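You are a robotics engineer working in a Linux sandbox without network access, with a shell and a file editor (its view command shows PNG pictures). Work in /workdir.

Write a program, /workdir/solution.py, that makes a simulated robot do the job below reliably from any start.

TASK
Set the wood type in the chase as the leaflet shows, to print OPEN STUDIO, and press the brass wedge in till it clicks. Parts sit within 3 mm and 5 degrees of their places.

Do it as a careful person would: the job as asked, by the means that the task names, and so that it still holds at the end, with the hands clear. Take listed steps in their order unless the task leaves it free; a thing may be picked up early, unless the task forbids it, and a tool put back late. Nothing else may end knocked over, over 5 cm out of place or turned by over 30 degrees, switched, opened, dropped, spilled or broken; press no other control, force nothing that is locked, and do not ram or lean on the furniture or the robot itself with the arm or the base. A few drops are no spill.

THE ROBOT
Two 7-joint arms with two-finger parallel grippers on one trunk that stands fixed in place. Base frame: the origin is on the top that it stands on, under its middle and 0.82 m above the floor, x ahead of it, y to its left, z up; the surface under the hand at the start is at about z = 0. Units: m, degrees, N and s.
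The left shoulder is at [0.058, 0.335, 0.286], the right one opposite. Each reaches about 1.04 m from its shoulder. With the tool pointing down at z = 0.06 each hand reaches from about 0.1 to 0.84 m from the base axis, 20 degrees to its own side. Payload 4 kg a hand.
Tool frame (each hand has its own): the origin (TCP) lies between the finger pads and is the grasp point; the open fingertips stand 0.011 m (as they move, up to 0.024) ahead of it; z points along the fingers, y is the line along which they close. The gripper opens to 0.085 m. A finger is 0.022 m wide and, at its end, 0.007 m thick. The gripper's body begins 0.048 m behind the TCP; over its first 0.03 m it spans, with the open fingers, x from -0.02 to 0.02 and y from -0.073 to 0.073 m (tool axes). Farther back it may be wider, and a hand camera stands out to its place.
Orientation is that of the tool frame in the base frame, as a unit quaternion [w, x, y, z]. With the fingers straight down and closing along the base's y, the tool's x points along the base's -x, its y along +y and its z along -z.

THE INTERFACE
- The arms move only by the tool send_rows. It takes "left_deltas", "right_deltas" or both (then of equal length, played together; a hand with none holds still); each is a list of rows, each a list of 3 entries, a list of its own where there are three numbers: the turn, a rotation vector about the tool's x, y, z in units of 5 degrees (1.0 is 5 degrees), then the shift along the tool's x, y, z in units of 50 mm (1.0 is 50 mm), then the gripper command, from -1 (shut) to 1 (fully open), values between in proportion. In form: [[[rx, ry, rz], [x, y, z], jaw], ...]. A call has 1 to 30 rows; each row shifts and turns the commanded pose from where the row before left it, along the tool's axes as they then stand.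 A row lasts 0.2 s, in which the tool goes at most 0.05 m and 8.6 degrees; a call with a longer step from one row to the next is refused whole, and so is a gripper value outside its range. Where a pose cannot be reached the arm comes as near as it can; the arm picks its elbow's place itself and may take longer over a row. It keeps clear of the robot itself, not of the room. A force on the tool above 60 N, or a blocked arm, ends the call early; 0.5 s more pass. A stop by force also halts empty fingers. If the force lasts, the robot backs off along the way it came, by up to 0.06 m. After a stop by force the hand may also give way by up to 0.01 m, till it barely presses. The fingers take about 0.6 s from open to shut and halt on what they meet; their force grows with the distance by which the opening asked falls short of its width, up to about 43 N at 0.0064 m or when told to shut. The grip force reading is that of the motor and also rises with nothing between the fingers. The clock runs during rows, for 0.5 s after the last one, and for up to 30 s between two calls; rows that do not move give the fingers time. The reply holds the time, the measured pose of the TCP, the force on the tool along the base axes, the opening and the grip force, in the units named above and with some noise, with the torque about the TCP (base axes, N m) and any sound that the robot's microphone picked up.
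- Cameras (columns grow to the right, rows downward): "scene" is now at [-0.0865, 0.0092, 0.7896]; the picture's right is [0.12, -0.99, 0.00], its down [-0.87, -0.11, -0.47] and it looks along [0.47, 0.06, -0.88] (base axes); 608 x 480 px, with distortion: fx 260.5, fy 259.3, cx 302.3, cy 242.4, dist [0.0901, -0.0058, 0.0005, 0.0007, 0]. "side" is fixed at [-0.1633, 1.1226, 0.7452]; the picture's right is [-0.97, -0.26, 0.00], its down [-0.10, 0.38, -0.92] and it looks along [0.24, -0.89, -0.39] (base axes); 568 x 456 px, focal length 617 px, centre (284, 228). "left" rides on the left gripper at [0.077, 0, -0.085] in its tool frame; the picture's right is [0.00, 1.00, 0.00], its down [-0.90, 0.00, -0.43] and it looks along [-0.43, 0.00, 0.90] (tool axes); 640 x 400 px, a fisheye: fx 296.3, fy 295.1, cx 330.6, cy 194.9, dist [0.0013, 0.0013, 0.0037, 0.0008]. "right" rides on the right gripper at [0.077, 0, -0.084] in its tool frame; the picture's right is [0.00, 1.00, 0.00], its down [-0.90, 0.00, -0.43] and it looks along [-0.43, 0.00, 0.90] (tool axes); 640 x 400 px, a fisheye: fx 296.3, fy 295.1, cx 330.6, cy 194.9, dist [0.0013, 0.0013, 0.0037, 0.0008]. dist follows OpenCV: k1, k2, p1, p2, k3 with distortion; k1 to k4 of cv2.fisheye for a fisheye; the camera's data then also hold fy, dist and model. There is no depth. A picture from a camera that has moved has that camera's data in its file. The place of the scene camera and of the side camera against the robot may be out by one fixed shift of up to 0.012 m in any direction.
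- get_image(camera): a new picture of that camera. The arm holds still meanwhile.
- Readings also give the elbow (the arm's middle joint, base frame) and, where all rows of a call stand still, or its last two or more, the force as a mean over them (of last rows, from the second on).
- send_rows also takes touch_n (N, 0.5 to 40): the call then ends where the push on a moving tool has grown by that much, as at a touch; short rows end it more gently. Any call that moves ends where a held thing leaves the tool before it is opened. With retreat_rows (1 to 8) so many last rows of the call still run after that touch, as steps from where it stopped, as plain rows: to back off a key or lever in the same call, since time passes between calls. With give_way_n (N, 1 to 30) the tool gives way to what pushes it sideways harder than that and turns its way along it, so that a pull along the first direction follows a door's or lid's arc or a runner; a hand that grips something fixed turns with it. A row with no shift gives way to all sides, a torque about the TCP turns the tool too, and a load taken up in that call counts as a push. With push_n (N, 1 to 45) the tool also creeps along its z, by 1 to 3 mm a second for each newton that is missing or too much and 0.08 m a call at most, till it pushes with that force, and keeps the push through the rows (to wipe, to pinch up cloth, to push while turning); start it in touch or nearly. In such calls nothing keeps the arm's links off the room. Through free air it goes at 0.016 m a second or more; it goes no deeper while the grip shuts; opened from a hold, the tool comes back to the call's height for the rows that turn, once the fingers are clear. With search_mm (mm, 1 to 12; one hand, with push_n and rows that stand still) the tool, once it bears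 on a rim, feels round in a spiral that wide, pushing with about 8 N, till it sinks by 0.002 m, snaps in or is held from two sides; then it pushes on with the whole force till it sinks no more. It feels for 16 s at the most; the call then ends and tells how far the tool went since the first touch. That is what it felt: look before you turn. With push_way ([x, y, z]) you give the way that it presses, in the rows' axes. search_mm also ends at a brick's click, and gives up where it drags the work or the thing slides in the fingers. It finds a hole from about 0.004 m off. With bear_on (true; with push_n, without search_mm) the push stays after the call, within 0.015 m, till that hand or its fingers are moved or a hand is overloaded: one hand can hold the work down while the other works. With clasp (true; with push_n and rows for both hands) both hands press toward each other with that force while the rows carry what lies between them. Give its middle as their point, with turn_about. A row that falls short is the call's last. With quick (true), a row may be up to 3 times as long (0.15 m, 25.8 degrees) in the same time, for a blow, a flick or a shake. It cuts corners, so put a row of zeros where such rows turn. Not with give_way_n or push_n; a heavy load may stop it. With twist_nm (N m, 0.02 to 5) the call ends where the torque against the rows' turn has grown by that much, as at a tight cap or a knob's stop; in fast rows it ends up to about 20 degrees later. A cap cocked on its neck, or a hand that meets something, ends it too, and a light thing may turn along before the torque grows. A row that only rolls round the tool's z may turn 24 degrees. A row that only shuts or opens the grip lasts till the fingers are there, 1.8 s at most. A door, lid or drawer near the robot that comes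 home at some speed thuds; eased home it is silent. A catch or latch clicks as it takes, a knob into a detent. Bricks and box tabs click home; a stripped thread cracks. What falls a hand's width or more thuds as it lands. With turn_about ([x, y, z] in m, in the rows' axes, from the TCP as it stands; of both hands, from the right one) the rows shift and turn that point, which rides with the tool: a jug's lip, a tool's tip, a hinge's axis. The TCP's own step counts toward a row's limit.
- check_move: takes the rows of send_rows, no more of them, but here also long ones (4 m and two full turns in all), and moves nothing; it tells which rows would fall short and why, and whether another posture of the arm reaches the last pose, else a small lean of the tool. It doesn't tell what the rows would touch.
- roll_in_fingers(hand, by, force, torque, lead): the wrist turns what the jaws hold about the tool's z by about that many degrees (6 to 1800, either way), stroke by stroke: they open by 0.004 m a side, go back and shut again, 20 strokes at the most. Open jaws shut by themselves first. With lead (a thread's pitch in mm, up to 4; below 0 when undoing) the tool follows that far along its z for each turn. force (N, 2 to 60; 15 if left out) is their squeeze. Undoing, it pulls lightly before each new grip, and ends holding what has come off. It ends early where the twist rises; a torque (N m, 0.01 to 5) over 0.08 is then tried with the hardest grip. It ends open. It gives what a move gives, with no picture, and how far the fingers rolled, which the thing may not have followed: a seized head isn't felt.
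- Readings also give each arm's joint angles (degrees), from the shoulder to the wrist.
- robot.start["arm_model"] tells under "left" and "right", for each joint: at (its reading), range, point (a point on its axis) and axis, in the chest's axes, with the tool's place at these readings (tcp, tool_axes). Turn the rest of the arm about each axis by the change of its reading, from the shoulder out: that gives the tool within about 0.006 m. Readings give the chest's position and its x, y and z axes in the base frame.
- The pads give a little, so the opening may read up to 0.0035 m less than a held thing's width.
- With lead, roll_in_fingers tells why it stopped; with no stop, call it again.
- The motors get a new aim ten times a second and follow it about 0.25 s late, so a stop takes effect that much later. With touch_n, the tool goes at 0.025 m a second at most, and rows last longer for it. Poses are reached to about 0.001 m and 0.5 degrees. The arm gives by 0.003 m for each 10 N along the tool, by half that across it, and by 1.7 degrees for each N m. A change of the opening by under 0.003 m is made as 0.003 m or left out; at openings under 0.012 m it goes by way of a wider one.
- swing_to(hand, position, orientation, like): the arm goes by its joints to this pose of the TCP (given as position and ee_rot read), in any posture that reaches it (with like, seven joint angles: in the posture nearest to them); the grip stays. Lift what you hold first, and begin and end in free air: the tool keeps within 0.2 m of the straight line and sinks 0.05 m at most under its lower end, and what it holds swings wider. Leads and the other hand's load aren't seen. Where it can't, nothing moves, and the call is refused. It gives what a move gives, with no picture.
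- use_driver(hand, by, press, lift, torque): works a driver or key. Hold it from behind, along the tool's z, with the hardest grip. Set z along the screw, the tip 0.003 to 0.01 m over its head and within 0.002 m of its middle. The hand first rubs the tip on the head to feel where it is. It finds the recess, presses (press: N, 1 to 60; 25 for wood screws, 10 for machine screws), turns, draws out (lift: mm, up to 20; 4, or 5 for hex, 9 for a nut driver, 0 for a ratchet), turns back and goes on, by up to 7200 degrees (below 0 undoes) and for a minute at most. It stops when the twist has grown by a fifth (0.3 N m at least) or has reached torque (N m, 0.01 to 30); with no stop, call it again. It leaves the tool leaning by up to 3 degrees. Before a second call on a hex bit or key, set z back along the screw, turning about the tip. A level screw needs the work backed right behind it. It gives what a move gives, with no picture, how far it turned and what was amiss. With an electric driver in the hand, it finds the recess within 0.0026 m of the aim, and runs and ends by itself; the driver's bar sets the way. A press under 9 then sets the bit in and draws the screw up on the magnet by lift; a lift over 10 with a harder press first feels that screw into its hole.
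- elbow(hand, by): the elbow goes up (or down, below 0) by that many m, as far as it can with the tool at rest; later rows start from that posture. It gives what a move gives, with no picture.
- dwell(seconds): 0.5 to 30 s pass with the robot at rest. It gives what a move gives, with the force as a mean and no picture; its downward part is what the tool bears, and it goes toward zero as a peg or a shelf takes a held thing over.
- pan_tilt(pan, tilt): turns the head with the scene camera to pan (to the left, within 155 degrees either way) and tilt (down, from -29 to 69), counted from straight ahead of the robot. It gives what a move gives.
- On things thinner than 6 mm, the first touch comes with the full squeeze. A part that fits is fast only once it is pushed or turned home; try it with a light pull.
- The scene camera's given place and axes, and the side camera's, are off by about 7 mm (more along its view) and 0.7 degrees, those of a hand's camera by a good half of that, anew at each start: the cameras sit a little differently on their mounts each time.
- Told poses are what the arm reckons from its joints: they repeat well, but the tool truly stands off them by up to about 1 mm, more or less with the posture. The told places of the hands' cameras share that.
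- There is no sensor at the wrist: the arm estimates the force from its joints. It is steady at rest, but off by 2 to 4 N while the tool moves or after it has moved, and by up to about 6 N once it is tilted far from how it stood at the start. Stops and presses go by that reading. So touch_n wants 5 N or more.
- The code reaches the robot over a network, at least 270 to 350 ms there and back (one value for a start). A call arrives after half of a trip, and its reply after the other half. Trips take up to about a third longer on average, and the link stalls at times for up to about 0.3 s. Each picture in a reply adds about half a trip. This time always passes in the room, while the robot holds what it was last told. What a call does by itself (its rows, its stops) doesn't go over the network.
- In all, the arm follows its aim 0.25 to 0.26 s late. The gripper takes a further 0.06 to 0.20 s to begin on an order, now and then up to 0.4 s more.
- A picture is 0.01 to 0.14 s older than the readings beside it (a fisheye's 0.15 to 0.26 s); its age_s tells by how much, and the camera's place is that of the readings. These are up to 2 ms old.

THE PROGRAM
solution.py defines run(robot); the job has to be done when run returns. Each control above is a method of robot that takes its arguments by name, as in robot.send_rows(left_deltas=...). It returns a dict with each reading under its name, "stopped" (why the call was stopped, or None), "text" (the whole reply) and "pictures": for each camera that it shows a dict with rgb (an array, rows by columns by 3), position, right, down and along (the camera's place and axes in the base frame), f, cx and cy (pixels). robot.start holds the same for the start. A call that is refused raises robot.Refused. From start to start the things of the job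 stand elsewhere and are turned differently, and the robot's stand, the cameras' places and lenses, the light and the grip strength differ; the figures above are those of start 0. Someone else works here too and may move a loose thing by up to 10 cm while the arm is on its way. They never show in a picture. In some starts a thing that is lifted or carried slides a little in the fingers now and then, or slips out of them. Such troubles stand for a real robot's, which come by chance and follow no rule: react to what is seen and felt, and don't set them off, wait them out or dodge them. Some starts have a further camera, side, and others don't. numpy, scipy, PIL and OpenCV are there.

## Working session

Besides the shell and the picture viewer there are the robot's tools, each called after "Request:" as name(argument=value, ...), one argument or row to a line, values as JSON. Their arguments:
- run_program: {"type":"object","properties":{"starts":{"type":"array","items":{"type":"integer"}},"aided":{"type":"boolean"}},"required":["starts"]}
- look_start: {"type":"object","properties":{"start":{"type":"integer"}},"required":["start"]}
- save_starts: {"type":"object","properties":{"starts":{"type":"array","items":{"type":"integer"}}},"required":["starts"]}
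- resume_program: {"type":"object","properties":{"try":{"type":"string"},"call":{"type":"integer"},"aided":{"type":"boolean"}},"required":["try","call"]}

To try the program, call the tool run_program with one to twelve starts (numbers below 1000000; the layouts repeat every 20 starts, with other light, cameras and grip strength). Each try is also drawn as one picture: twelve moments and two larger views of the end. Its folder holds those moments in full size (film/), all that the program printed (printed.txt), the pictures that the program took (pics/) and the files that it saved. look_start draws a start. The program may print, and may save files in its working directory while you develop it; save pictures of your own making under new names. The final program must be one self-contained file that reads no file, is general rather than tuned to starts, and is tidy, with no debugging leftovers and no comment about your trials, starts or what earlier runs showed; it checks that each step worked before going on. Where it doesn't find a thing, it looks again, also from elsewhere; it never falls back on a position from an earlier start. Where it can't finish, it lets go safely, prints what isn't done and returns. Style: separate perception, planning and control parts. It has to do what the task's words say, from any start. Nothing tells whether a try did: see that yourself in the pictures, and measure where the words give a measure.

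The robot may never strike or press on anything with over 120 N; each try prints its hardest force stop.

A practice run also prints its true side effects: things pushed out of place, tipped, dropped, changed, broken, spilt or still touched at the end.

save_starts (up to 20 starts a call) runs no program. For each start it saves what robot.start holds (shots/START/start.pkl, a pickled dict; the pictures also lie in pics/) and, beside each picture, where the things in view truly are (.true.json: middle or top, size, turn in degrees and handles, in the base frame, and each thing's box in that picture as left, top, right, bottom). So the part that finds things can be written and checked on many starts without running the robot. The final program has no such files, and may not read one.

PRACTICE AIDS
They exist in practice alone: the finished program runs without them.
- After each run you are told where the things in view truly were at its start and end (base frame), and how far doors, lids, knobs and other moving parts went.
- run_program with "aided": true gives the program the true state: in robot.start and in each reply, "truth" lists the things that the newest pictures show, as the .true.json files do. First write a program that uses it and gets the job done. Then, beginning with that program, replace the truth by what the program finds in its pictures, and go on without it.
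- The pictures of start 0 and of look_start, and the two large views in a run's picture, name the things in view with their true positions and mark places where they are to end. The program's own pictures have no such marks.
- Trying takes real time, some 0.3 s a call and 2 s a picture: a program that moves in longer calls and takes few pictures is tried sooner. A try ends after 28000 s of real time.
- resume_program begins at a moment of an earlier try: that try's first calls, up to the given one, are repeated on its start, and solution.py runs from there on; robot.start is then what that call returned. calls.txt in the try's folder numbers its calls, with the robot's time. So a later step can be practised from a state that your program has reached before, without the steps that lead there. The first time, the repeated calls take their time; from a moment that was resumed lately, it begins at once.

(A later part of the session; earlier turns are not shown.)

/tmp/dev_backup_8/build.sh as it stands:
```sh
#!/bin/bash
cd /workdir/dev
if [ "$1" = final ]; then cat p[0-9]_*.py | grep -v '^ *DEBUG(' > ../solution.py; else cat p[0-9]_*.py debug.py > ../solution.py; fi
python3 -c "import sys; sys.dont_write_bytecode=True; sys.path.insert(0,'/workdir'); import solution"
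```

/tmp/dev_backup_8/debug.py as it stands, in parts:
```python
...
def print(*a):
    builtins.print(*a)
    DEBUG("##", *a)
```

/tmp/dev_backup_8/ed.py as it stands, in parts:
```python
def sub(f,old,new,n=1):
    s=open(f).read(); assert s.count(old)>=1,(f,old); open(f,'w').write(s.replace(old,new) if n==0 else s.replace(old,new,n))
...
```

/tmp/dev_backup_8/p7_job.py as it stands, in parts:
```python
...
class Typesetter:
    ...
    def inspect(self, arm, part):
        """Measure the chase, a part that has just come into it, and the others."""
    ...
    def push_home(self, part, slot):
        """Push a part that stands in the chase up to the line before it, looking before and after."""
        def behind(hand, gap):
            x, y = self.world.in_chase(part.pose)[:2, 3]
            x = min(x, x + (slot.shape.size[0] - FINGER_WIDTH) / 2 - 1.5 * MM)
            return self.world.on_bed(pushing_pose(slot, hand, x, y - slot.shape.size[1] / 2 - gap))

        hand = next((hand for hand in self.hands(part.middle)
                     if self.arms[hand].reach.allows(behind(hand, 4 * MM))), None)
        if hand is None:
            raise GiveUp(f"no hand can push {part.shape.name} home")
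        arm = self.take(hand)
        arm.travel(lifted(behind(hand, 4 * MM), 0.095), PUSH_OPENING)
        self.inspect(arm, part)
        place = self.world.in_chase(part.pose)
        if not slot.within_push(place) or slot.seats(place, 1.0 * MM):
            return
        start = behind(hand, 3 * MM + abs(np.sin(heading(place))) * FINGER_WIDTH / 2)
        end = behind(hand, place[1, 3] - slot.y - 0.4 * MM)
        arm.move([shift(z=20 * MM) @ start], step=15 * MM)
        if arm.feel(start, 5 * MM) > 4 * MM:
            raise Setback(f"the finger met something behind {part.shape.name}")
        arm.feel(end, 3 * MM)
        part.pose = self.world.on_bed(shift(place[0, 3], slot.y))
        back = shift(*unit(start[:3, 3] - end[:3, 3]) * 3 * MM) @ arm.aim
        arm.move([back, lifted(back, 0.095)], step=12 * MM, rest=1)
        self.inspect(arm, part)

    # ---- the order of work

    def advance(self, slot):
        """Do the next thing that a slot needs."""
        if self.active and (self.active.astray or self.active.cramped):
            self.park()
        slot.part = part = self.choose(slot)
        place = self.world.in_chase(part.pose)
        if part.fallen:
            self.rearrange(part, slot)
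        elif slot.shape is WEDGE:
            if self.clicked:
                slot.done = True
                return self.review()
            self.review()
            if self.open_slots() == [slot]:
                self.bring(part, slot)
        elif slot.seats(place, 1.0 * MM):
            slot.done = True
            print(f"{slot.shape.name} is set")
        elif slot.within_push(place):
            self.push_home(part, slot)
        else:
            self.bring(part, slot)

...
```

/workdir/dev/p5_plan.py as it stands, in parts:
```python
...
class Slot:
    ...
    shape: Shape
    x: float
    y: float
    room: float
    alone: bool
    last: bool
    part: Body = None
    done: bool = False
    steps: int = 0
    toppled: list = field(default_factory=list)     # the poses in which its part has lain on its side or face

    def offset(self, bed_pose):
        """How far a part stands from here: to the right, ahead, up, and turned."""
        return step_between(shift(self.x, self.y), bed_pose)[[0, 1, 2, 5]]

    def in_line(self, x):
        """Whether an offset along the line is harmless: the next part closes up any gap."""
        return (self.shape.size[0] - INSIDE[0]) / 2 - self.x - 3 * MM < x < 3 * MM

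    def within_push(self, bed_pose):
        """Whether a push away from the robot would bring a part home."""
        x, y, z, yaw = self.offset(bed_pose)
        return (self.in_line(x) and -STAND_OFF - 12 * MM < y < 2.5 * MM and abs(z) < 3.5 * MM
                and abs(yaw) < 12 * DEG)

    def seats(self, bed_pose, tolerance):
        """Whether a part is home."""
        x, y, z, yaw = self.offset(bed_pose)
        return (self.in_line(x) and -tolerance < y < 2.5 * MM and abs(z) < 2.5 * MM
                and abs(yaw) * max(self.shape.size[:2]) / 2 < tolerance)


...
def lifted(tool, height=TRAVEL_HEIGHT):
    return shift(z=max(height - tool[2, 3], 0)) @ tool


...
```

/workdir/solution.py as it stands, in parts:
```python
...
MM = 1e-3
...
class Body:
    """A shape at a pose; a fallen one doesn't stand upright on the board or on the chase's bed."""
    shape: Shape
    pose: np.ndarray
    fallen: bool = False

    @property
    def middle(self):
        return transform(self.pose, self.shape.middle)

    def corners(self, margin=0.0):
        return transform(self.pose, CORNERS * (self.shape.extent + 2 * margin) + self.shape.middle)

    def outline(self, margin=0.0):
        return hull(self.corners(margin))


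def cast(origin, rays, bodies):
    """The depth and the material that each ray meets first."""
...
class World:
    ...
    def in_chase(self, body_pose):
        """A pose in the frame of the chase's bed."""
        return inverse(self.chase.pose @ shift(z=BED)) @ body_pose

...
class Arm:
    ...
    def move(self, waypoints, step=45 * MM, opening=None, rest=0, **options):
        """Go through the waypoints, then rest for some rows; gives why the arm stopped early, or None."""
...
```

```bash
cd /workdir/runs; awk '/^inspect O/{n++} n>=1 && n<=5' 040_start277/debug.txt | grep '^move\|^inspect\|^chase' | cut -c1-170 | sed 's/J\[.*//' | head -40; echo; for d in 038_start6*; do echo $d $(grep -c '^inspect' $d/debug.txt); done
```

```text
inspect O [67.6 21.5 0.2] yaw 0.44 tilt 0.0
move 141.1 l [341.6, -79.9, 79.4] e[0.1, -0.5, -0.6] F[-0.4, -0.2, 1.3] w80.8    
move 142.7 l [341.9, -79.6, 59.4] e[0.4, -0.2, -0.6] F[-0.5, -0.3, 1.1] w80.8 {'touch_n': 7}   
move 144.9 l [363.0, -79.8, 59.6] e[0.5, -0.1, -0.4] F[0.0, 0.2, 0.1] w80.8 {'touch_n': 7}   
move 146.7 l [359.6, -79.7, 94.9] e[0.1, -0.0, -0.1] F[-1.8, -0.9, 0.1] w80.8    
chase [308.9 -11.7 25.7] yaw -90.65 tilt 0.0 s0.71
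inspect O [67.5 37.5 0.3] yaw 0.30 tilt 0.0
move 149.2 l [356.7, -79.7, 95.2] e[-0.0, 0.0, 0.2] F[-0.5, -0.7, 0.7] w80.8    
chase [308.9 -11.9 25.8] yaw -90.65 tilt 0.0 s0.65
inspect O [67.3 37.5 0.3] yaw 0.03 tilt 0.0
move 152.0 l [358.3, -79.8, 80.3] e[0.5, 0.0, 0.3] F[-0.5, -0.7, 0.1] w80.8    
move 153.7 l [358.4, -80.1, 60.6] e[0.6, -0.3, 0.6] F[0.0, 0.0, 1.6] w80.8 {'touch_n': 7}   
move 155.7 l [363.1, -80.2, 60.6] e[0.4, -0.3, 0.6] F[-0.3, -0.1, 1.5] w80.8 {'touch_n': 7}   
move 157.5 l [360.7, -79.6, 95.7] e[1.0, 0.3, 0.7] F[0.1, 0.4, 0.6] w80.8    
chase [308.7 -12.4 25.9] yaw -90.63 tilt 0.0 s0.69
inspect O [66.8 37.5 0.2] yaw 0.23 tilt 0.0
move 160.0 l [356.6, -79.7, 94.8] e[-0.1, 0.1, -0.2] F[0.1, -0.3, 0.8] w80.8    
chase [308.8 -12.4 26.1] yaw -90.63 tilt 0.0 s0.69
inspect O [66.8 37.6 0.2] yaw 0.19 tilt 0.0
move 161.8 l [357.6, -79.9, 79.9] e[-0.1, -0.1, -0.4] F[-1.3, -1.1, 0.9] w80.8    
move 163.5 l [357.3, -79.6, 60.6] e[-0.4, 0.2, 0.3] F[-0.2, 0.3, 1.1] w80.8 {'touch_n': 7}   
move 164.7 l [362.3, -80.2, 60.5] e[-0.3, -0.4, 0.2] F[-0.5, -0.1, 0.8] w80.8 {'touch_n': 7}   
move 166.5 l [359.7, -79.4, 95.6] e[0.1, 0.4, 0.6] F[0.0, 0.3, -0.2] w80.8    
chase [308.7 -12.5 26.1] yaw -90.65 tilt 0.0 s0.68

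038_start61 24
038_start62 24
038_start63 24
038_start64 24
038_start65 24
038_start66 24
038_start67 24
038_start68 26
038_start69 24
```

```bash
cd /workdir/dev; cat ed.py; python3 - <<'EOF'
from ed import sub
sub("p5_plan.py", """    steps: int = 0
""", """    steps: int = 0
    overshoot: float = 0.4 * MM     # how far past its place the next push aims the part
""")
sub("p5_plan.py", """    def offset(self, bed_pose):
        \"\"\"How far a part stands from here""", """    @property
    def tolerance(self):
        \"\"\"How far short of here a part may seem to stand; more once pushing on has proved of no use.\"\"\"
        return 1.0 * MM if self.overshoot < 4 * MM else 2.0 * MM

    def aim_farther(self, bed_pose):
        \"\"\"Let the next push make up for what the last one left short.\"\"\"
        shortfall = np.clip(-self.offset(bed_pose)[1], 0.7 * MM, 2.5 * MM)
        self.overshoot = min(self.overshoot + shortfall, 5 * MM)

    def offset(self, bed_pose):
        \"\"\"How far a part stands from here""")
sub("p7_job.py", "if not slot.within_push(place) or slot.seats(place, 1.0 * MM):", "if not slot.within_push(place) or slot.seats(place, slot.tolerance):")
sub("p7_job.py", "elif slot.seats(place, 1.0 * MM):", "elif slot.seats(place, slot.tolerance):")
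sub("p7_job.py", "place[1, 3] - slot.y - 0.4 * MM)", "place[1, 3] - slot.y - slot.overshoot)")
sub("p7_job.py", """        arm.move([back, lifted(back, 0.095)], step=12 * MM, rest=1)
        self.inspect(arm, part)
""", """        arm.move([back, lifted(back, 0.095)], step=12 * MM, rest=1)
        self.inspect(arm, part)
        slot.aim_farther(self.world.in_chase(part.pose))
""")
EOF
./build.sh; grep -n 'overshoot\|aim_farther\|\.tolerance' ../solution.py
```

```text
def sub(f,old,new,n=1):
    s=open(f).read(); assert s.count(old)>=1,(f,old); open(f,'w').write(s.replace(old,new) if n==0 else s.replace(old,new,n))
def cut(f,a,b,new):
    s=open(f).read(); i=s.index(a); j=s.index(b,i) if b else len(s); open(f,'w').write(s[:i]+new+s[j:])
995:    overshoot: float = 0.4 * MM     # how far past its place the next push aims the part
1001:        return 1.0 * MM if self.overshoot < 4 * MM else 2.0 * MM
1003:    def aim_farther(self, bed_pose):
1006:        self.overshoot = min(self.overshoot + shortfall, 5 * MM)
2084:        if not slot.within_push(place) or slot.seats(place, slot.tolerance):
2087:        end = behind(hand, place[1, 3] - slot.y - slot.overshoot)
2096:        slot.aim_farther(self.world.in_chase(part.pose))
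2115:        elif slot.seats(place, slot.tolerance):
```

Request:
run_program(
  starts=[272,277,281,282,283,284,285,286,287,288,289,290],
)

```text
start 272: the program ran to its end; ended at 872 s after 538 calls; force stops 0; side effects: none; picture: runs/041_start272/film.png
truly, at the start (base frame, m): type chase middle [0.3, 0.088, 0.034], turned -87.0 degrees; letter o block middle [0.289, 0.308, 0.038], turned -87.0 degrees; letter p block middle [0.354, 0.441, 0.038], turned -87.0 degrees; letter e block middle [0.22, 0.239, 0.038], turned -87.0 degrees; letter n block middle [0.285, 0.373, 0.038], turned -87.0 degrees; letter s block middle [0.21, 0.434, 0.038], turned -87.0 degrees; letter t block middle [0.364, 0.247, 0.038], turned -87.0 degrees; letter u block middle [0.357, 0.377, 0.038], turned -87.0 degrees; letter d block middle [0.213, 0.369, 0.038], turned -87.0 degrees; letter i block middle [0.292, 0.243, 0.038], turned -87.0 degrees; letter o block middle [0.217, 0.304, 0.038], turned -87.0 degrees; end spacer middle [0.379, -0.083, 0.036], turned -87.0 degrees; spacing strip middle [0.308, -0.172, 0.036], turned -87.0 degrees; locking wedge middle [0.243, -0.175, 0.037], turned -87.0 degrees; type setting leaflet middle [0.53, -0.08, 0.143], turned -93.0 degrees; type board middle [0.3, 0.088, 0.013], turned -87.0 degrees
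truly, at the end (base frame, m): type chase middle [0.3, 0.088, 0.034], turned -87.0 degrees; letter o block middle [0.342, 0.022, 0.042], turned -87.0 degrees; letter p block middle [0.341, 0.052, 0.042], turned -87.0 degrees; letter e block middle [0.339, 0.082, 0.042], turned -87.0 degrees; letter n block middle [0.338, 0.112, 0.042], turned -87.0 degrees; letter s block middle [0.286, 0.019, 0.042], turned -87.0 degrees; letter t block middle [0.285, 0.049, 0.042], turned -87.0 degrees; letter u block middle [0.283, 0.079, 0.042], turned -87.0 degrees; letter d block middle [0.281, 0.109, 0.042], turned -87.0 degrees; letter i block middle [0.28, 0.131, 0.042], turned -87.0 degrees; letter o block middle [0.279, 0.154, 0.042], turned -87.0 degrees; end spacer middle [0.336, 0.15, 0.04], turned -87.0 degrees; spacing strip middle [0.311, 0.089, 0.04], turned -87.0 degrees; locking wedge middle [0.251, 0.086, 0.042], turned -87.0 degrees; paint tube middle [0.238, 0.592, 0.011], turned 91.0 degrees; tube cap middle [0.238, 0.521, 0.021], turned 91.0 degrees
truly, parts that move: hair dryer power switch turns from 0 (shut) to 50 (open) degrees: -0 at the start, -0 to -0 on the way, -0 at the end
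O is set
another try: P is not where it was
moving P to a better place
P is set
E is set
moving N to a better place
N is set
spacer is set
strip is set
moving S to a better place
S is set
T is set
U is set
moving D to a better place
D is set
I is set
O is set
OPEN STUDIO is set and the wedge has clicked home

start 277: the program ran to its end; ended at 734 s after 459 calls; force stops 0; side effects: none; picture: runs/041_start277/film.png
truly, at the start (base frame, m): type chase middle [0.31, -0.013, 0.034], turned -91.0 degrees; letter o block middle [0.313, 0.207, 0.038], turned -91.0 degrees; letter p block middle [0.387, 0.337, 0.038], turned -91.0 degrees; letter e block middle [0.24, 0.143, 0.038], turned -91.0 degrees; letter n block middle [0.314, 0.272, 0.038], turned -91.0 degrees; letter s block middle [0.243, 0.338, 0.038], turned -91.0 degrees; letter t block middle [0.384, 0.142, 0.038], turned -91.0 degrees; letter u block middle [0.386, 0.272, 0.038], turned -91.0 degrees; letter d block middle [0.242, 0.273, 0.038], turned -91.0 degrees; letter i block middle [0.312, 0.142, 0.038], turned -91.0 degrees; letter o block middle [0.241, 0.208, 0.038], turned -91.0 degrees; end spacer middle [0.378, -0.188, 0.036], turned -91.0 degrees; spacing strip middle [0.302, -0.272, 0.036], turned -91.0 degrees; locking wedge middle [0.237, -0.272, 0.037], turned -91.0 degrees; type setting leaflet middle [0.526, -0.149, 0.143], turned -90.0 degrees; filbert brush middle [0.648, 0.253, 0.144], turned 126.0 degrees
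truly, at the end (base frame, m): type chase middle [0.31, -0.013, 0.034], turned -91.0 degrees; letter o block middle [0.349, -0.081, 0.042], turned -91.0 degrees; letter p block middle [0.349, -0.051, 0.042], turned -91.0 degrees; letter e block middle [0.349, -0.021, 0.042], turned -91.0 degrees; letter n block middle [0.35, 0.009, 0.042], turned -91.0 degrees; letter s block middle [0.292, -0.08, 0.042], turned -91.0 degrees; letter t block middle [0.293, -0.05, 0.042], turned -91.0 degrees; letter u block middle [0.292, -0.02, 0.042], turned -91.0 degrees; letter d block middle [0.293, 0.01, 0.042], turned -91.0 degrees; letter i block middle [0.294, 0.032, 0.042], turned -90.0 degrees; letter o block middle [0.294, 0.054, 0.042], turned -91.0 degrees; end spacer middle [0.35, 0.047, 0.04], turned -91.0 degrees; spacing strip middle [0.321, -0.013, 0.04], turned -91.0 degrees; locking wedge middle [0.262, -0.012, 0.042], turned -91.0 degrees; paint tube middle [0.238, 0.492, 0.011], turned 91.0 degrees; sponge middle [0.273, -0.475, 0.018]
O is set
P is set
E is set
N is set
spacer is set
strip is set
S is set
T is set
U is set
D is set
I is set
O is set
OPEN STUDIO is set and the wedge has clicked home

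start 281: the program ran to its end; ended at 805 s after 496 calls; force stops 0; side effects: none; picture: runs/041_start281/film.png
truly, at the start (base frame, m): type chase middle [0.292, 0.147, 0.034], turned -89.0 degrees; letter o block middle [0.288, 0.367, 0.038], turned -89.0 degrees; letter p block middle [0.358, 0.498, 0.038], turned -89.0 degrees; letter e block middle [0.217, 0.301, 0.038], turned -89.0 degrees; letter n block middle [0.287, 0.432, 0.038], turned -89.0 degrees; letter s block middle [0.214, 0.496, 0.038], turned -89.0 degrees; letter t block middle [0.361, 0.303, 0.038], turned -89.0 degrees; letter u block middle [0.359, 0.433, 0.038], turned -89.0 degrees; letter d block middle [0.215, 0.431, 0.038], turned -89.0 degrees; letter i block middle [0.289, 0.302, 0.038], turned -89.0 degrees; letter o block middle [0.216, 0.366, 0.038], turned -89.0 degrees; end spacer middle [0.365, -0.027, 0.036], turned -89.0 degrees; spacing strip middle [0.291, -0.113, 0.036], turned -89.0 degrees; locking wedge middle [0.226, -0.114, 0.037], turned -89.0 degrees; type setting leaflet middle [0.518, 0.001, 0.143], turned -84.0 degrees; type board middle [0.292, 0.147, 0.013], turned -89.0 degrees
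truly, at the end (base frame, m): type chase middle [0.292, 0.147, 0.034], turned -89.0 degrees; letter o block middle [0.332, 0.08, 0.042], turned -89.0 degrees; letter p block middle [0.332, 0.11, 0.042], turned -89.0 degrees; letter e block middle [0.331, 0.14, 0.042], turned -89.0 degrees; letter n block middle [0.331, 0.17, 0.042], turned -89.0 degrees; letter s block middle [0.276, 0.079, 0.042], turned -89.0 degrees; letter t block middle [0.275, 0.109, 0.042], turned -89.0 degrees; letter u block middle [0.275, 0.139, 0.042], turned -89.0 degrees; letter d block middle [0.274, 0.169, 0.042], turned -89.0 degrees; letter i block middle [0.274, 0.191, 0.042], turned -89.0 degrees; letter o block middle [0.274, 0.213, 0.042], turned -89.0 degrees; end spacer middle [0.33, 0.207, 0.04], turned -89.0 degrees; spacing strip middle [0.303, 0.147, 0.04], turned -89.0 degrees; locking wedge middle [0.243, 0.146, 0.042], turned -89.0 degrees; tube cap middle [0.238, 0.571, 0.021], turned 91.0 degrees; paint tube middle [0.238, 0.642, 0.011], turned 91.0 degrees
truly, parts that move: hair dryer power switch turns from 0 (shut) to 50 (open) degrees: -0 at the start, -0 to -0 on the way, -0 at the end
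moving O to a better place
O is set
P is set
E is set
N is set
another try: spacer is not where it was
moving spacer to a better place
spacer is set
strip is set
moving S to a better place
S is set
T is set
U is set
moving D to a better place
D is set
I is set
moving O to a better place
O is set
OPEN STUDIO is set and the wedge has clicked home

start 282: the program ran to its end; ended at 775 s after 461 calls; force stops 0; side effects: none; picture: runs/041_start282/film.png
truly, at the start (base frame, m): type chase middle [0.281, 0.081, 0.034], turned -88.0 degrees; letter o block middle [0.273, 0.301, 0.038], turned -88.0 degrees; letter p block middle [0.34, 0.434, 0.038], turned -88.0 degrees; letter e block middle [0.204, 0.234, 0.038], turned -88.0 degrees; letter n block middle [0.271, 0.366, 0.038], turned -88.0 degrees; letter s block middle [0.197, 0.428, 0.038], turned -88.0 degrees; letter t block middle [0.348, 0.239, 0.038], turned -88.0 degrees; letter u block middle [0.343, 0.369, 0.038], turned -88.0 degrees; letter d block middle [0.199, 0.363, 0.038], turned -88.0 degrees; letter i block middle [0.276, 0.236, 0.038], turned -88.0 degrees; letter o block middle [0.201, 0.298, 0.038], turned -88.0 degrees; end spacer middle [0.358, -0.091, 0.036], turned -88.0 degrees; spacing strip middle [0.286, -0.179, 0.036], turned -88.0 degrees; locking wedge middle [0.221, -0.181, 0.037], turned -88.0 degrees; type setting leaflet middle [0.518, -0.035, 0.143], turned -93.0 degrees; medium bottle pump middle [0.66, 0.485, 0.163], slid to -0.0 (shut 0.0, open 0.014)
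truly, at the end (base frame, m): type chase middle [0.281, 0.081, 0.034], turned -88.0 degrees; letter o block middle [0.323, 0.015, 0.042], turned -88.0 degrees; letter p block middle [0.322, 0.045, 0.042], turned -88.0 degrees; letter e block middle [0.321, 0.075, 0.042], turned -88.0 degrees; letter n block middle [0.32, 0.105, 0.042], turned -88.0 degrees; letter s block middle [0.267, 0.013, 0.042], turned -88.0 degrees; letter t block middle [0.266, 0.043, 0.042], turned -88.0 degrees; letter u block middle [0.265, 0.073, 0.042], turned -88.0 degrees; letter d block middle [0.263, 0.103, 0.042], turned -88.0 degrees; letter i block middle [0.263, 0.125, 0.042], turned -88.0 degrees; letter o block middle [0.262, 0.147, 0.042], turned -87.0 degrees; end spacer middle [0.318, 0.142, 0.04], turned -88.0 degrees; spacing strip middle [0.292, 0.082, 0.04], turned -88.0 degrees; locking wedge middle [0.233, 0.079, 0.042], turned -88.0 degrees; paint tube middle [0.238, 0.592, 0.011], turned 91.0 degrees; tube cap middle [0.238, 0.521, 0.021], turned 91.0 degrees
truly, parts that move: medium bottle pump slides from 0 (shut) to 14 (open) mm: -0 at the start, -0 to -0 on the way, -0 at the end; hair dryer power switch turns from 0 (shut) to 50 (open) degrees: -0 at the start, -0 to -0 on the way, -0 at the end
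O is set
P is set
E is set
moving N to a better place
N is set
spacer is set
strip is set
moving S to a better place
S is set
T is set
U is set
moving D to a better place
D is set
I is set
O is set
OPEN STUDIO is set and the wedge has clicked home

start 283: the program ran to its end; ended at 694 s after 430 calls; force stops 0; side effects: none; picture: runs/041_start283/film.png
truly, at the start (base frame, m): type chase middle [0.298, -0.072, 0.034], turned -87.0 degrees; letter o block middle [0.288, 0.148, 0.038], turned -87.0 degrees; letter p block middle [0.354, 0.281, 0.038], turned -87.0 degrees; letter e block middle [0.219, 0.08, 0.038], turned -87.0 degrees; letter n block middle [0.285, 0.213, 0.038], turned -87.0 degrees; letter s block middle [0.211, 0.275, 0.038], turned -87.0 degrees; letter t block middle [0.363, 0.086, 0.038], turned -87.0 degrees; letter u block middle [0.357, 0.216, 0.038], turned -87.0 degrees; letter d block middle [0.213, 0.21, 0.038], turned -87.0 degrees; letter i block middle [0.291, 0.083, 0.038], turned -87.0 degrees; letter o block middle [0.216, 0.145, 0.038], turned -87.0 degrees; end spacer middle [0.376, -0.243, 0.036], turned -87.0 degrees; spacing strip middle [0.304, -0.332, 0.036], turned -87.0 degrees; locking wedge middle [0.239, -0.334, 0.037], turned -87.0 degrees; filbert brush middle [0.648, 0.203, 0.144], turned 126.0 degrees; type setting leaflet middle [0.542, -0.21, 0.143], turned -85.0 degrees
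truly, at the end (base frame, m): type chase middle [0.298, -0.072, 0.034], turned -87.0 degrees; letter o block middle [0.34, -0.138, 0.042], turned -87.0 degrees; letter p block middle [0.339, -0.108, 0.042], turned -87.0 degrees; letter e block middle [0.337, -0.078, 0.042], turned -87.0 degrees; letter n block middle [0.336, -0.048, 0.042], turned -87.0 degrees; letter s block middle [0.284, -0.14, 0.042], turned -87.0 degrees; letter t block middle [0.282, -0.11, 0.042], turned -87.0 degrees; letter u block middle [0.281, -0.081, 0.042], turned -87.0 degrees; letter d block middle [0.28, -0.051, 0.042], turned -87.0 degrees; letter i block middle [0.279, -0.029, 0.042], turned -87.0 degrees; letter o block middle [0.278, -0.006, 0.042], turned -87.0 degrees; end spacer middle [0.334, -0.011, 0.04], turned -87.0 degrees; spacing strip middle [0.309, -0.071, 0.04], turned -87.0 degrees; locking wedge middle [0.249, -0.074, 0.042], turned -87.0 degrees; sponge middle [0.273, -0.525, 0.018]; paint tube middle [0.238, 0.442, 0.011], turned 91.0 degrees
O is set
P is set
E is set
N is set
spacer is set
strip is set
S is set
T is set
U is set
D is set
I is set
O is set
OPEN STUDIO is set and the wedge has clicked home

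start 284: the program ran to its end; ended at 732 s after 451 calls; force stops 0; side effects: none; picture: runs/041_start284/film.png
truly, at the start (base frame, m): type chase middle [0.273, 0.004, 0.034], turned -89.0 degrees; letter o block middle [0.268, 0.224, 0.038], turned -89.0 degrees; letter p block middle [0.337, 0.356, 0.038], turned -89.0 degrees; letter e block middle [0.198, 0.157, 0.038], turned -89.0 degrees; letter n block middle [0.267, 0.289, 0.038], turned -89.0 degrees; letter s block middle [0.193, 0.352, 0.038], turned -89.0 degrees; letter t block middle [0.342, 0.161, 0.038], turned -89.0 degrees; letter u block middle [0.339, 0.291, 0.038], turned -89.0 degrees; letter d block middle [0.195, 0.287, 0.038], turned -89.0 degrees; letter i block middle [0.27, 0.159, 0.038], turned -89.0 degrees; letter o block middle [0.196, 0.222, 0.038], turned -89.0 degrees; end spacer middle [0.347, -0.169, 0.036], turned -89.0 degrees; spacing strip middle [0.274, -0.256, 0.036], turned -89.0 degrees; locking wedge middle [0.209, -0.257, 0.037], turned -89.0 degrees; type setting leaflet middle [0.487, -0.111, 0.143], turned -91.0 degrees; letter l block middle [0.34, 0.226, 0.038], turned -89.0 degrees
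truly, at the end (base frame, m): type chase middle [0.273, 0.004, 0.034], turned -89.0 degrees; letter o block middle [0.314, -0.063, 0.042], turned -89.0 degrees; letter p block middle [0.313, -0.033, 0.042], turned -89.0 degrees; letter e block middle [0.313, -0.003, 0.042], turned -89.0 degrees; letter n block middle [0.312, 0.027, 0.042], turned -89.0 degrees; letter s block middle [0.258, -0.064, 0.042], turned -89.0 degrees; letter t block middle [0.257, -0.034, 0.042], turned -89.0 degrees; letter u block middle [0.257, -0.004, 0.042], turned -89.0 degrees; letter d block middle [0.256, 0.026, 0.042], turned -89.0 degrees; letter i block middle [0.255, 0.048, 0.042], turned -89.0 degrees; letter o block middle [0.255, 0.071, 0.042], turned -89.0 degrees; end spacer middle [0.311, 0.064, 0.04], turned -89.0 degrees; spacing strip middle [0.284, 0.004, 0.04], turned -89.0 degrees; locking wedge middle [0.225, 0.003, 0.042], turned -89.0 degrees; paint tube middle [0.238, 0.492, 0.011], turned 91.0 degrees; sponge middle [0.273, -0.475, 0.018]
O is set
P is set
E is set
N is set
spacer is set
strip is set
S is set
T is set
another try: U is not where it was
U is set
D is set
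I is set
O is set
OPEN STUDIO is set and the wedge has clicked home

start 285: the program ran to its end; ended at 854 s after 522 calls; force stops 0; side effects: none; picture: runs/041_start285/film.png
truly, at the start (base frame, m): type chase middle [0.28, 0.088, 0.034], turned -92.0 degrees; letter o block middle [0.287, 0.308, 0.038], turned -92.0 degrees; letter p block middle [0.363, 0.435, 0.038], turned -92.0 degrees; letter e block middle [0.213, 0.245, 0.038], turned -92.0 degrees; letter n block middle [0.289, 0.373, 0.038], turned -92.0 degrees; letter s block middle [0.219, 0.44, 0.038], turned -92.0 degrees; letter t block middle [0.357, 0.24, 0.038], turned -92.0 degrees; letter u block middle [0.361, 0.37, 0.038], turned -92.0 degrees; letter d block middle [0.217, 0.375, 0.038], turned -92.0 degrees; letter i block middle [0.285, 0.243, 0.038], turned -92.0 degrees; letter o block middle [0.215, 0.31, 0.038], turned -92.0 degrees; end spacer middle [0.344, -0.089, 0.036], turned -92.0 degrees; spacing strip middle [0.266, -0.172, 0.036], turned -92.0 degrees; locking wedge middle [0.201, -0.17, 0.037], turned -92.0 degrees; type setting leaflet middle [0.534, -0.006, 0.143], turned -91.0 degrees; medium bottle pump middle [0.66, 0.485, 0.163], slid to -0.0 (shut 0.0, open 0.014)
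truly, at the end (base frame, m): type chase middle [0.28, 0.087, 0.034], turned -92.0 degrees; letter o block middle [0.317, 0.018, 0.042], turned -92.0 degrees; letter p block middle [0.318, 0.048, 0.042], turned -92.0 degrees; letter e block middle [0.319, 0.078, 0.042], turned -92.0 degrees; letter n block middle [0.32, 0.108, 0.042], turned -92.0 degrees; letter s block middle [0.26, 0.02, 0.042], turned -92.0 degrees; letter t block middle [0.261, 0.05, 0.042], turned -92.0 degrees; letter u block middle [0.262, 0.08, 0.042], turned -92.0 degrees; letter d block middle [0.263, 0.11, 0.042], turned -92.0 degrees; letter i block middle [0.264, 0.132, 0.042], turned -92.0 degrees; letter o block middle [0.265, 0.155, 0.042], turned -92.0 degrees; end spacer middle [0.321, 0.146, 0.04], turned -92.0 degrees; spacing strip middle [0.291, 0.087, 0.04], turned -92.0 degrees; locking wedge middle [0.231, 0.089, 0.042], turned -92.0 degrees; paint tube middle [0.238, 0.592, 0.011], turned 91.0 degrees; tube cap middle [0.238, 0.521, 0.021], turned 91.0 degrees
truly, parts that move: medium bottle pump slides from 0 (shut) to 14 (open) mm: -0 at the start, -0 to -0 on the way, -0 at the end; hair dryer power switch turns from 0 (shut) to 50 (open) degrees: -0 at the start, -0 to -0 on the way, -0 at the end
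O is set
P is set
E is set
moving N to a better place
N is set
spacer is set
another try: strip slipped in the fingers
strip has slipped out of the fingers
strip is set
moving S to a better place
S is set
T is set
U is set
moving D to a better place
D is set
I is set
O is set
OPEN STUDIO is set and the wedge has clicked home

start 286: the program ran to its end; ended at 720 s after 442 calls; force stops 0; side effects: none; picture: runs/041_start286/film.png
truly, at the start (base frame, m): type chase middle [0.292, -0.002, 0.034], turned -88.0 degrees; letter o block middle [0.285, 0.218, 0.038], turned -88.0 degrees; letter p block middle [0.352, 0.35, 0.038], turned -88.0 degrees; letter e block middle [0.215, 0.15, 0.038], turned -88.0 degrees; letter n block middle [0.282, 0.283, 0.038], turned -88.0 degrees; letter s block middle [0.208, 0.345, 0.038], turned -88.0 degrees; letter t block middle [0.359, 0.155, 0.038], turned -88.0 degrees; letter u block middle [0.354, 0.285, 0.038], turned -88.0 degrees; letter d block middle [0.21, 0.28, 0.038], turned -88.0 degrees; letter i block middle [0.287, 0.153, 0.038], turned -88.0 degrees; letter o block middle [0.213, 0.215, 0.038], turned -88.0 degrees; end spacer middle [0.368, -0.174, 0.036], turned -88.0 degrees; spacing strip middle [0.296, -0.262, 0.036], turned -88.0 degrees; locking wedge middle [0.231, -0.264, 0.037], turned -88.0 degrees; filbert brush middle [0.648, 0.253, 0.144], turned 126.0 degrees; medium bottle pump middle [0.66, 0.385, 0.163], slid to -0.0 (shut 0.0, open 0.014)
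truly, at the end (base frame, m): type chase middle [0.292, -0.002, 0.034], turned -88.0 degrees; letter o block middle [0.334, -0.069, 0.042], turned -88.0 degrees; letter p block middle [0.333, -0.039, 0.042], turned -88.0 degrees; letter e block middle [0.332, -0.009, 0.042], turned -88.0 degrees; letter n block middle [0.33, 0.021, 0.042], turned -88.0 degrees; letter s block middle [0.277, -0.071, 0.042], turned -88.0 degrees; letter t block middle [0.276, -0.041, 0.042], turned -88.0 degrees; letter u block middle [0.275, -0.011, 0.042], turned -88.0 degrees; letter d block middle [0.274, 0.019, 0.042], turned -88.0 degrees; letter i block middle [0.273, 0.041, 0.042], turned -88.0 degrees; letter o block middle [0.273, 0.064, 0.042], turned -88.0 degrees; end spacer middle [0.329, 0.059, 0.04], turned -88.0 degrees; spacing strip middle [0.303, -0.001, 0.04], turned -88.0 degrees; locking wedge middle [0.244, -0.004, 0.042], turned -88.0 degrees; paint tube middle [0.238, 0.492, 0.011], turned 91.0 degrees; sponge middle [0.273, -0.475, 0.018]
truly, parts that move: medium bottle pump slides from 0 (shut) to 14 (open) mm: -0 at the start, -0 to -0 on the way, -0 at the end
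O is set
P is set
E is set
N is set
spacer is set
strip is set
S is set
T is set
another try: U is not where it was
U is set
D is set
I is set
O is set
OPEN STUDIO is set and the wedge has clicked home

start 287: the program ran to its end; ended at 850 s after 515 calls; force stops 0; side effects: none; picture: runs/041_start287/film.png
truly, at the start (base frame, m): type chase middle [0.27, 0.052, 0.034], turned -90.0 degrees; letter o block middle [0.27, 0.272, 0.038], turned -90.0 degrees; letter p block middle [0.342, 0.402, 0.038], turned -90.0 degrees; letter e block middle [0.198, 0.207, 0.038], turned -90.0 degrees; letter n block middle [0.27, 0.337, 0.038], turned -90.0 degrees; letter s block middle [0.198, 0.402, 0.038], turned -90.0 degrees; letter t block middle [0.342, 0.207, 0.038], turned -90.0 degrees; letter u block middle [0.342, 0.337, 0.038], turned -90.0 degrees; letter d block middle [0.198, 0.337, 0.038], turned -90.0 degrees; letter i block middle [0.27, 0.207, 0.038], turned -90.0 degrees; letter o block middle [0.198, 0.272, 0.038], turned -90.0 degrees; end spacer middle [0.34, -0.123, 0.036], turned -90.0 degrees; spacing strip middle [0.265, -0.208, 0.036], turned -90.0 degrees; locking wedge middle [0.2, -0.208, 0.037], turned -90.0 degrees; medium bottle pump middle [0.61, 0.435, 0.163], slid to -0.0 (shut 0.0, open 0.014); filbert brush middle [0.598, 0.303, 0.144], turned 126.0 degrees
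truly, at the end (base frame, m): type chase middle [0.27, 0.052, 0.034], turned -90.0 degrees; letter o block middle [0.309, -0.016, 0.042], turned -90.0 degrees; letter p block middle [0.309, 0.014, 0.042], turned -90.0 degrees; letter e block middle [0.309, 0.044, 0.042], turned -90.0 degrees; letter n block middle [0.309, 0.074, 0.042], turned -90.0 degrees; letter s block middle [0.253, -0.016, 0.042], turned -90.0 degrees; letter t block middle [0.253, 0.014, 0.042], turned -90.0 degrees; letter u block middle [0.253, 0.044, 0.042], turned -90.0 degrees; letter d block middle [0.252, 0.074, 0.042], turned -90.0 degrees; letter i block middle [0.253, 0.096, 0.042], turned -90.0 degrees; letter o block middle [0.253, 0.119, 0.042], turned -90.0 degrees; end spacer middle [0.309, 0.111, 0.04], turned -90.0 degrees; spacing strip middle [0.281, 0.052, 0.04], turned -90.0 degrees; locking wedge middle [0.221, 0.052, 0.042], turned -90.0 degrees; paint tube middle [0.188, 0.542, 0.011], turned 91.0 degrees; paint tube middle [0.236, 0.542, 0.011], turned 91.0 degrees
truly, parts that move: medium bottle pump slides from 0 (shut) to 14 (open) mm: -0 at the start, -0 to -0 on the way, -0 at the end; hair dryer power switch turns from 0 (shut) to 50 (open) degrees: -0 at the start, -0 to -0 on the way, -0 at the end
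O is set
P is set
E is set
N is set
spacer is set
strip is set
moving S to a better place
S is set
T is set
U is set
moving D to a better place
D is set
I is set
O is set
OPEN STUDIO is set and the wedge has clicked home

start 288: the program ran to its end; ended at 974 s after 599 calls; force stops 0; side effects: none; picture: runs/041_start288/film.png
truly, at the start (base frame, m): type chase middle [0.255, 0.131, 0.034], turned -92.0 degrees; letter o block middle [0.264, 0.351, 0.038], turned -92.0 degrees; letter p block middle [0.34, 0.478, 0.038], turned -92.0 degrees; letter e block middle [0.189, 0.289, 0.038], turned -92.0 degrees; letter n block middle [0.266, 0.416, 0.038], turned -92.0 degrees; letter s block middle [0.197, 0.484, 0.038], turned -92.0 degrees; letter t block middle [0.333, 0.283, 0.038], turned -92.0 degrees; letter u block middle [0.338, 0.413, 0.038], turned -92.0 degrees; letter d block middle [0.194, 0.419, 0.038], turned -92.0 degrees; letter i block middle [0.261, 0.286, 0.038], turned -92.0 degrees; letter o block middle [0.192, 0.354, 0.038], turned -92.0 degrees; end spacer middle [0.319, -0.046, 0.036], turned -92.0 degrees; spacing strip middle [0.24, -0.128, 0.036], turned -92.0 degrees; locking wedge middle [0.176, -0.126, 0.037], turned -92.0 degrees; medium bottle pump middle [0.61, 0.535, 0.163], slid to -0.0 (shut 0.0, open 0.014); type setting leaflet middle [0.488, 0.039, 0.143], turned -94.0 degrees
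truly, at the end (base frame, m): type chase middle [0.255, 0.131, 0.034], turned -92.0 degrees; letter o block middle [0.292, 0.062, 0.042], turned -92.0 degrees; letter p block middle [0.293, 0.092, 0.042], turned -92.0 degrees; letter e block middle [0.294, 0.122, 0.042], turned -92.0 degrees; letter n block middle [0.295, 0.152, 0.042], turned -92.0 degrees; letter s block middle [0.235, 0.064, 0.042], turned -92.0 degrees; letter t block middle [0.237, 0.094, 0.042], turned -92.0 degrees; letter u block middle [0.238, 0.124, 0.042], turned -92.0 degrees; letter d block middle [0.239, 0.154, 0.042], turned -92.0 degrees; letter i block middle [0.24, 0.176, 0.042], turned -92.0 degrees; letter o block middle [0.241, 0.199, 0.042], turned -92.0 degrees; end spacer middle [0.297, 0.189, 0.04], turned -92.0 degrees; spacing strip middle [0.266, 0.131, 0.04], turned -92.0 degrees; locking wedge middle [0.207, 0.133, 0.042], turned -92.0 degrees; tube cap middle [0.236, 0.571, 0.021], turned 91.0 degrees; paint tube middle [0.188, 0.642, 0.011], turned 91.0 degrees
truly, parts that move: medium bottle pump slides from 0 (shut) to 14 (open) mm: -0 at the start, -0 to -0 on the way, -0 at the end; hair dryer power switch turns from 0 (shut) to 50 (open) degrees: -0 at the start, -0 to -0 on the way, -0 at the end
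moving O to a better place
O is set
P is set
E is set
moving N to a better place
N is set
spacer is set
strip is set
moving S to a better place
S is set
T is set
U is set
moving D to a better place
D is set
I is set
another try: the right arm stopped on its way: stopped in row 7 (right hand): the held thing left the tool; the commanded pose is now the measured one
O has slipped out of the fingers
O lies tilted by 26 degrees
moving O to a better place
O is set
OPEN STUDIO is set and the wedge has clicked home

start 289: the program ran to its end; ended at 794 s after 484 calls; force stops 0; side effects: none; picture: runs/041_start289/film.png
truly, at the start (base frame, m): type chase middle [0.252, 0.097, 0.034], turned -92.0 degrees; letter o block middle [0.259, 0.317, 0.038], turned -92.0 degrees; letter p block middle [0.336, 0.444, 0.038], turned -92.0 degrees; letter e block middle [0.185, 0.254, 0.038], turned -92.0 degrees; letter n block middle [0.261, 0.382, 0.038], turned -92.0 degrees; letter s block middle [0.192, 0.449, 0.038], turned -92.0 degrees; letter t block middle [0.329, 0.249, 0.038], turned -92.0 degrees; letter u block middle [0.333, 0.379, 0.038], turned -92.0 degrees; letter d block middle [0.189, 0.384, 0.038], turned -92.0 degrees; letter i block middle [0.257, 0.252, 0.038], turned -92.0 degrees; letter o block middle [0.187, 0.319, 0.038], turned -92.0 degrees; end spacer middle [0.316, -0.08, 0.036], turned -92.0 degrees; spacing strip middle [0.238, -0.163, 0.036], turned -92.0 degrees; locking wedge middle [0.173, -0.161, 0.037], turned -92.0 degrees; medium bottle pump middle [0.61, 0.485, 0.163], slid to -0.0 (shut 0.0, open 0.014); washing beaker middle [0.556, 0.665, 0.11], turned -90.0 degrees
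truly, at the end (base frame, m): type chase middle [0.252, 0.097, 0.034], turned -92.0 degrees; letter o block middle [0.289, 0.027, 0.042], turned -92.0 degrees; letter p block middle [0.29, 0.057, 0.042], turned -92.0 degrees; letter e block middle [0.291, 0.087, 0.042], turned -92.0 degrees; letter n block middle [0.292, 0.118, 0.042], turned -92.0 degrees; letter s block middle [0.233, 0.029, 0.042], turned -92.0 degrees; letter t block middle [0.234, 0.059, 0.042], turned -92.0 degrees; letter u block middle [0.235, 0.089, 0.042], turned -92.0 degrees; letter d block middle [0.236, 0.119, 0.042], turned -92.0 degrees; letter i block middle [0.237, 0.141, 0.042], turned -92.0 degrees; letter o block middle [0.237, 0.164, 0.042], turned -92.0 degrees; end spacer middle [0.293, 0.155, 0.04], turned -92.0 degrees; spacing strip middle [0.263, 0.096, 0.04], turned -92.0 degrees; locking wedge middle [0.204, 0.098, 0.042], turned -92.0 degrees; paint tube middle [0.188, 0.592, 0.011], turned 91.0 degrees; paint tube middle [0.236, 0.592, 0.011], turned 91.0 degrees
truly, parts that move: medium bottle pump slides from 0 (shut) to 14 (open) mm: -0 at the start, -0 to -0 on the way, -0 at the end; hair dryer power switch turns from 0 (shut) to 50 (open) degrees: -0 at the start, -0 to -0 on the way, -0 at the end
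O is set
P is set
E is set
moving N to a better place
N is set
spacer is set
strip is set
moving S to a better place
S is set
T is set
U is set
moving D to a better place
D is set
I is set
moving O to a better place
O is set
OPEN STUDIO is set and the wedge has clicked home

start 290: the program ran to its end; ended at 801 s after 481 calls; force stops 0; side effects: none; picture: runs/041_start290/film.png
truly, at the start (base frame, m): type chase middle [0.297, 0.056, 0.034], turned -90.0 degrees; letter o block middle [0.296, 0.276, 0.038], turned -90.0 degrees; letter p block middle [0.367, 0.407, 0.038], turned -90.0 degrees; letter e block middle [0.224, 0.211, 0.038], turned -90.0 degrees; letter n block middle [0.296, 0.341, 0.038], turned -90.0 degrees; letter s block middle [0.223, 0.406, 0.038], turned -90.0 degrees; letter t block middle [0.368, 0.212, 0.038], turned -90.0 degrees; letter u block middle [0.368, 0.342, 0.038], turned -90.0 degrees; letter d block middle [0.224, 0.341, 0.038], turned -90.0 degrees; letter i block middle [0.296, 0.211, 0.038], turned -90.0 degrees; letter o block middle [0.224, 0.276, 0.038], turned -90.0 degrees; end spacer middle [0.368, -0.118, 0.036], turned -90.0 degrees; spacing strip middle [0.293, -0.204, 0.036], turned -90.0 degrees; locking wedge middle [0.228, -0.204, 0.037], turned -90.0 degrees; type setting leaflet middle [0.508, -0.091, 0.143], turned -91.0 degrees; filbert brush middle [0.648, 0.303, 0.144], turned 126.0 degrees
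truly, at the end (base frame, m): type chase middle [0.297, 0.056, 0.034], turned -90.0 degrees; letter o block middle [0.337, -0.011, 0.042], turned -90.0 degrees; letter p block middle [0.336, 0.019, 0.042], turned -90.0 degrees; letter e block middle [0.336, 0.049, 0.042], turned -90.0 degrees; letter n block middle [0.336, 0.079, 0.042], turned -90.0 degrees; letter s block middle [0.28, -0.012, 0.042], turned -90.0 degrees; letter t block middle [0.28, 0.018, 0.042], turned -90.0 degrees; letter u block middle [0.28, 0.048, 0.042], turned -90.0 degrees; letter d block middle [0.28, 0.078, 0.042], turned -90.0 degrees; letter i block middle [0.28, 0.101, 0.042], turned -90.0 degrees; letter o block middle [0.28, 0.123, 0.042], turned -90.0 degrees; end spacer middle [0.336, 0.117, 0.04], turned -90.0 degrees; spacing strip middle [0.308, 0.057, 0.04], turned -90.0 degrees; locking wedge middle [0.249, 0.056, 0.042], turned -90.0 degrees; paint tube middle [0.238, 0.542, 0.011], turned 91.0 degrees; paint tube middle [0.286, 0.542, 0.011], turned 91.0 degrees
truly, parts that move: hair dryer power switch turns from 0 (shut) to 50 (open) degrees: -0 at the start, -0 to -0 on the way, -0 at the end
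O is set
P is set
E is set
moving N to a better place
N is set
spacer is set
strip is set
moving S to a better place
S is set
another try: T is not where it was
T is set
U is set
D is set
I is set
O is set
OPEN STUDIO is set and the wedge has clicked home
```

```bash
cd /workdir/runs; for d in 041_start*; do echo $d inspects $(grep -c '^inspect' $d/debug.txt) $(grep -o "heard': '[a-z ]*" $d/debug.txt | cut -c10- | tr '\n' ' '); done; grep '^inspect' 041_start277/debug.txt | cut -c9-40 | tr '\n' '|'; echo; 
# distribution of first-push results over all recent runs
python3 - <<'EOF'
import glob,re,collections,numpy as np
want={'strip':11.0}
for d in sorted(glob.glob('/workdir/runs/038_*')+glob.glob('/workdir/runs/041_*')+glob.glob('/workdir/runs/032_*')):
    L=[l.split() for l in open(d+'/debug.txt') if l.startswith('inspect')]
    ys=[(l[1],float(l[3])) for l in L]
    out=[]
    for (a,y0),(b,y1) in zip(ys,ys[1:]):
        if a==b and y1-y0>8:
            t=min((39,11,-17),key=lambda t:abs(t-y1)); out.append(y1-t)
    print(d[-12:],np.round([min(out),np.median(out),max(out)],1))
EOF
```

```text
041_start272 inspects 35 snap
041_start277 inspects 34 snap
041_start281 inspects 24 snap
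041_start282 inspects 24 snap
041_start283 inspects 28 snap
041_start284 inspects 24 snap
041_start285 inspects 24 snap
041_start286 inspects 26 snap
041_start287 inspects 34 snap
041_start288 inspects 24 snap
041_start289 inspects 24 snap
041_start290 inspects 24 snap
O [67.5 21.0 0.1] yaw -0.26 tilt|O [67.9 37.7 0.4] yaw -0.08 tilt|O [67.8 37.6 0.5] yaw 0.19 tilt |O [67.8 38.5 0.2] yaw 0.00 tilt |P [36.8 21.9 -0.2] yaw 0.41 tilt|P [37.5 37.4 0.1] yaw -0.17 tilt|P [37.2 37.4 -0.2] yaw -0.09 til|P [37.6 38.6 0.1] yaw -0.05 tilt|E [6.9 21.2 -0.1] yaw 0.22 tilt |E [7.1 37.4 0.1] yaw 0.07 tilt 0|E [7.0 37.4 -0.1] yaw 0.27 tilt |E [6.8 39.0 -0.1] yaw -0.10 tilt|N [-23.1 21.8 0.1] yaw -0.12 til|N [-22.8 37.1 0.1] yaw -0.05 til|N [-22.7 37.0 0.2] yaw -0.06 til|N [-22.8 38.7 0.3] yaw 0.12 tilt|spacer [-60.4 21.1 -0.3] yaw -0.|spacer [-60.5 37.1 -0.2] yaw -0.|spacer [-60.5 37.1 -0.2] yaw 0.0|spacer [-60.2 39.2 -0.1] yaw 0.1|strip [0.5 -6.3 -0.2] yaw -0.08 |strip [-0.0 11.1 0.1] yaw -0.06 |S [67.3 -33.2 0.1] yaw -0.14 til|S [66.8 -16.9 0.2] yaw 0.01 tilt|T [37.1 -33.8 -0.0] yaw 0.19 til|T [36.7 -16.9 0.1] yaw 0.08 tilt|U [6.9 -34.7 0.6] yaw -0.32 tilt|U [6.7 -17.9 0.1] yaw 0.37 tilt |D [-23.0 -33.9 0.0] yaw 0.28 til|D [-23.4 -17.3 0.1] yaw -0.05 ti|I [-44.9 -33.5 -0.3] yaw 0.06 ti|I [-45.2 -17.1 -0.1] yaw 0.02 ti|O [-66.9 -33.8 0.0] yaw 0.79 til|O [-66.8 -16.9 0.2] yaw -0.23 ti|
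/032_start51 [-0.3 -0.1  0.1]
/032_start52 [-1.  -0.6 -0.2]
/032_start53 [-1.4  0.1  0.3]
/032_start54 [-0.2 -0.1  0.1]
/032_start55 [-0.1  0.   0.1]
/032_start56 [-0.7  0.1  0.2]
/032_start57 [-1.5 -0.3  0.1]
/032_start58 [-0.1  0.   0.1]
/032_start59 [-1.  -0.6  0. ]
/032_start60 [-0.4  0.   0.2]
/038_start61 [-0.3  0.   0.1]
/038_start62 [-0.7 -0.1  0.1]
/038_start63 [-0.2 -0.1  0.1]
/038_start64 [-0.3 -0.1  0. ]
/038_start65 [-0.2  0.   0.1]
/038_start66 [-0.8 -0.1  0.1]
/038_start67 [-0.6 -0.1  0.2]
/038_start68 [-1.  -0.2  0. ]
/038_start69 [-0.8  0.   0.1]
/038_start70 [-0.2 -0.1  0.2]
041_start272 [-1.9 -0.9 -0.1]
041_start277 [-1.9 -0.6  0.1]
041_start281 [-0.1  0.   0.2]
041_start282 [-0.2 -0.1  0.1]
041_start283 [-1.5  0.   0.2]
041_start284 [-0.2  0.   0.1]
041_start285 [-0.7  0.1  0.2]
041_start286 [-1.1 -0.3  0.2]
041_start287 [-1.7 -0.7  0.1]
041_start288 [-0.7 -0.1  0.1]
041_start289 [0.  0.  0.1]
041_start290 [-0.3  0.   0.1]
```

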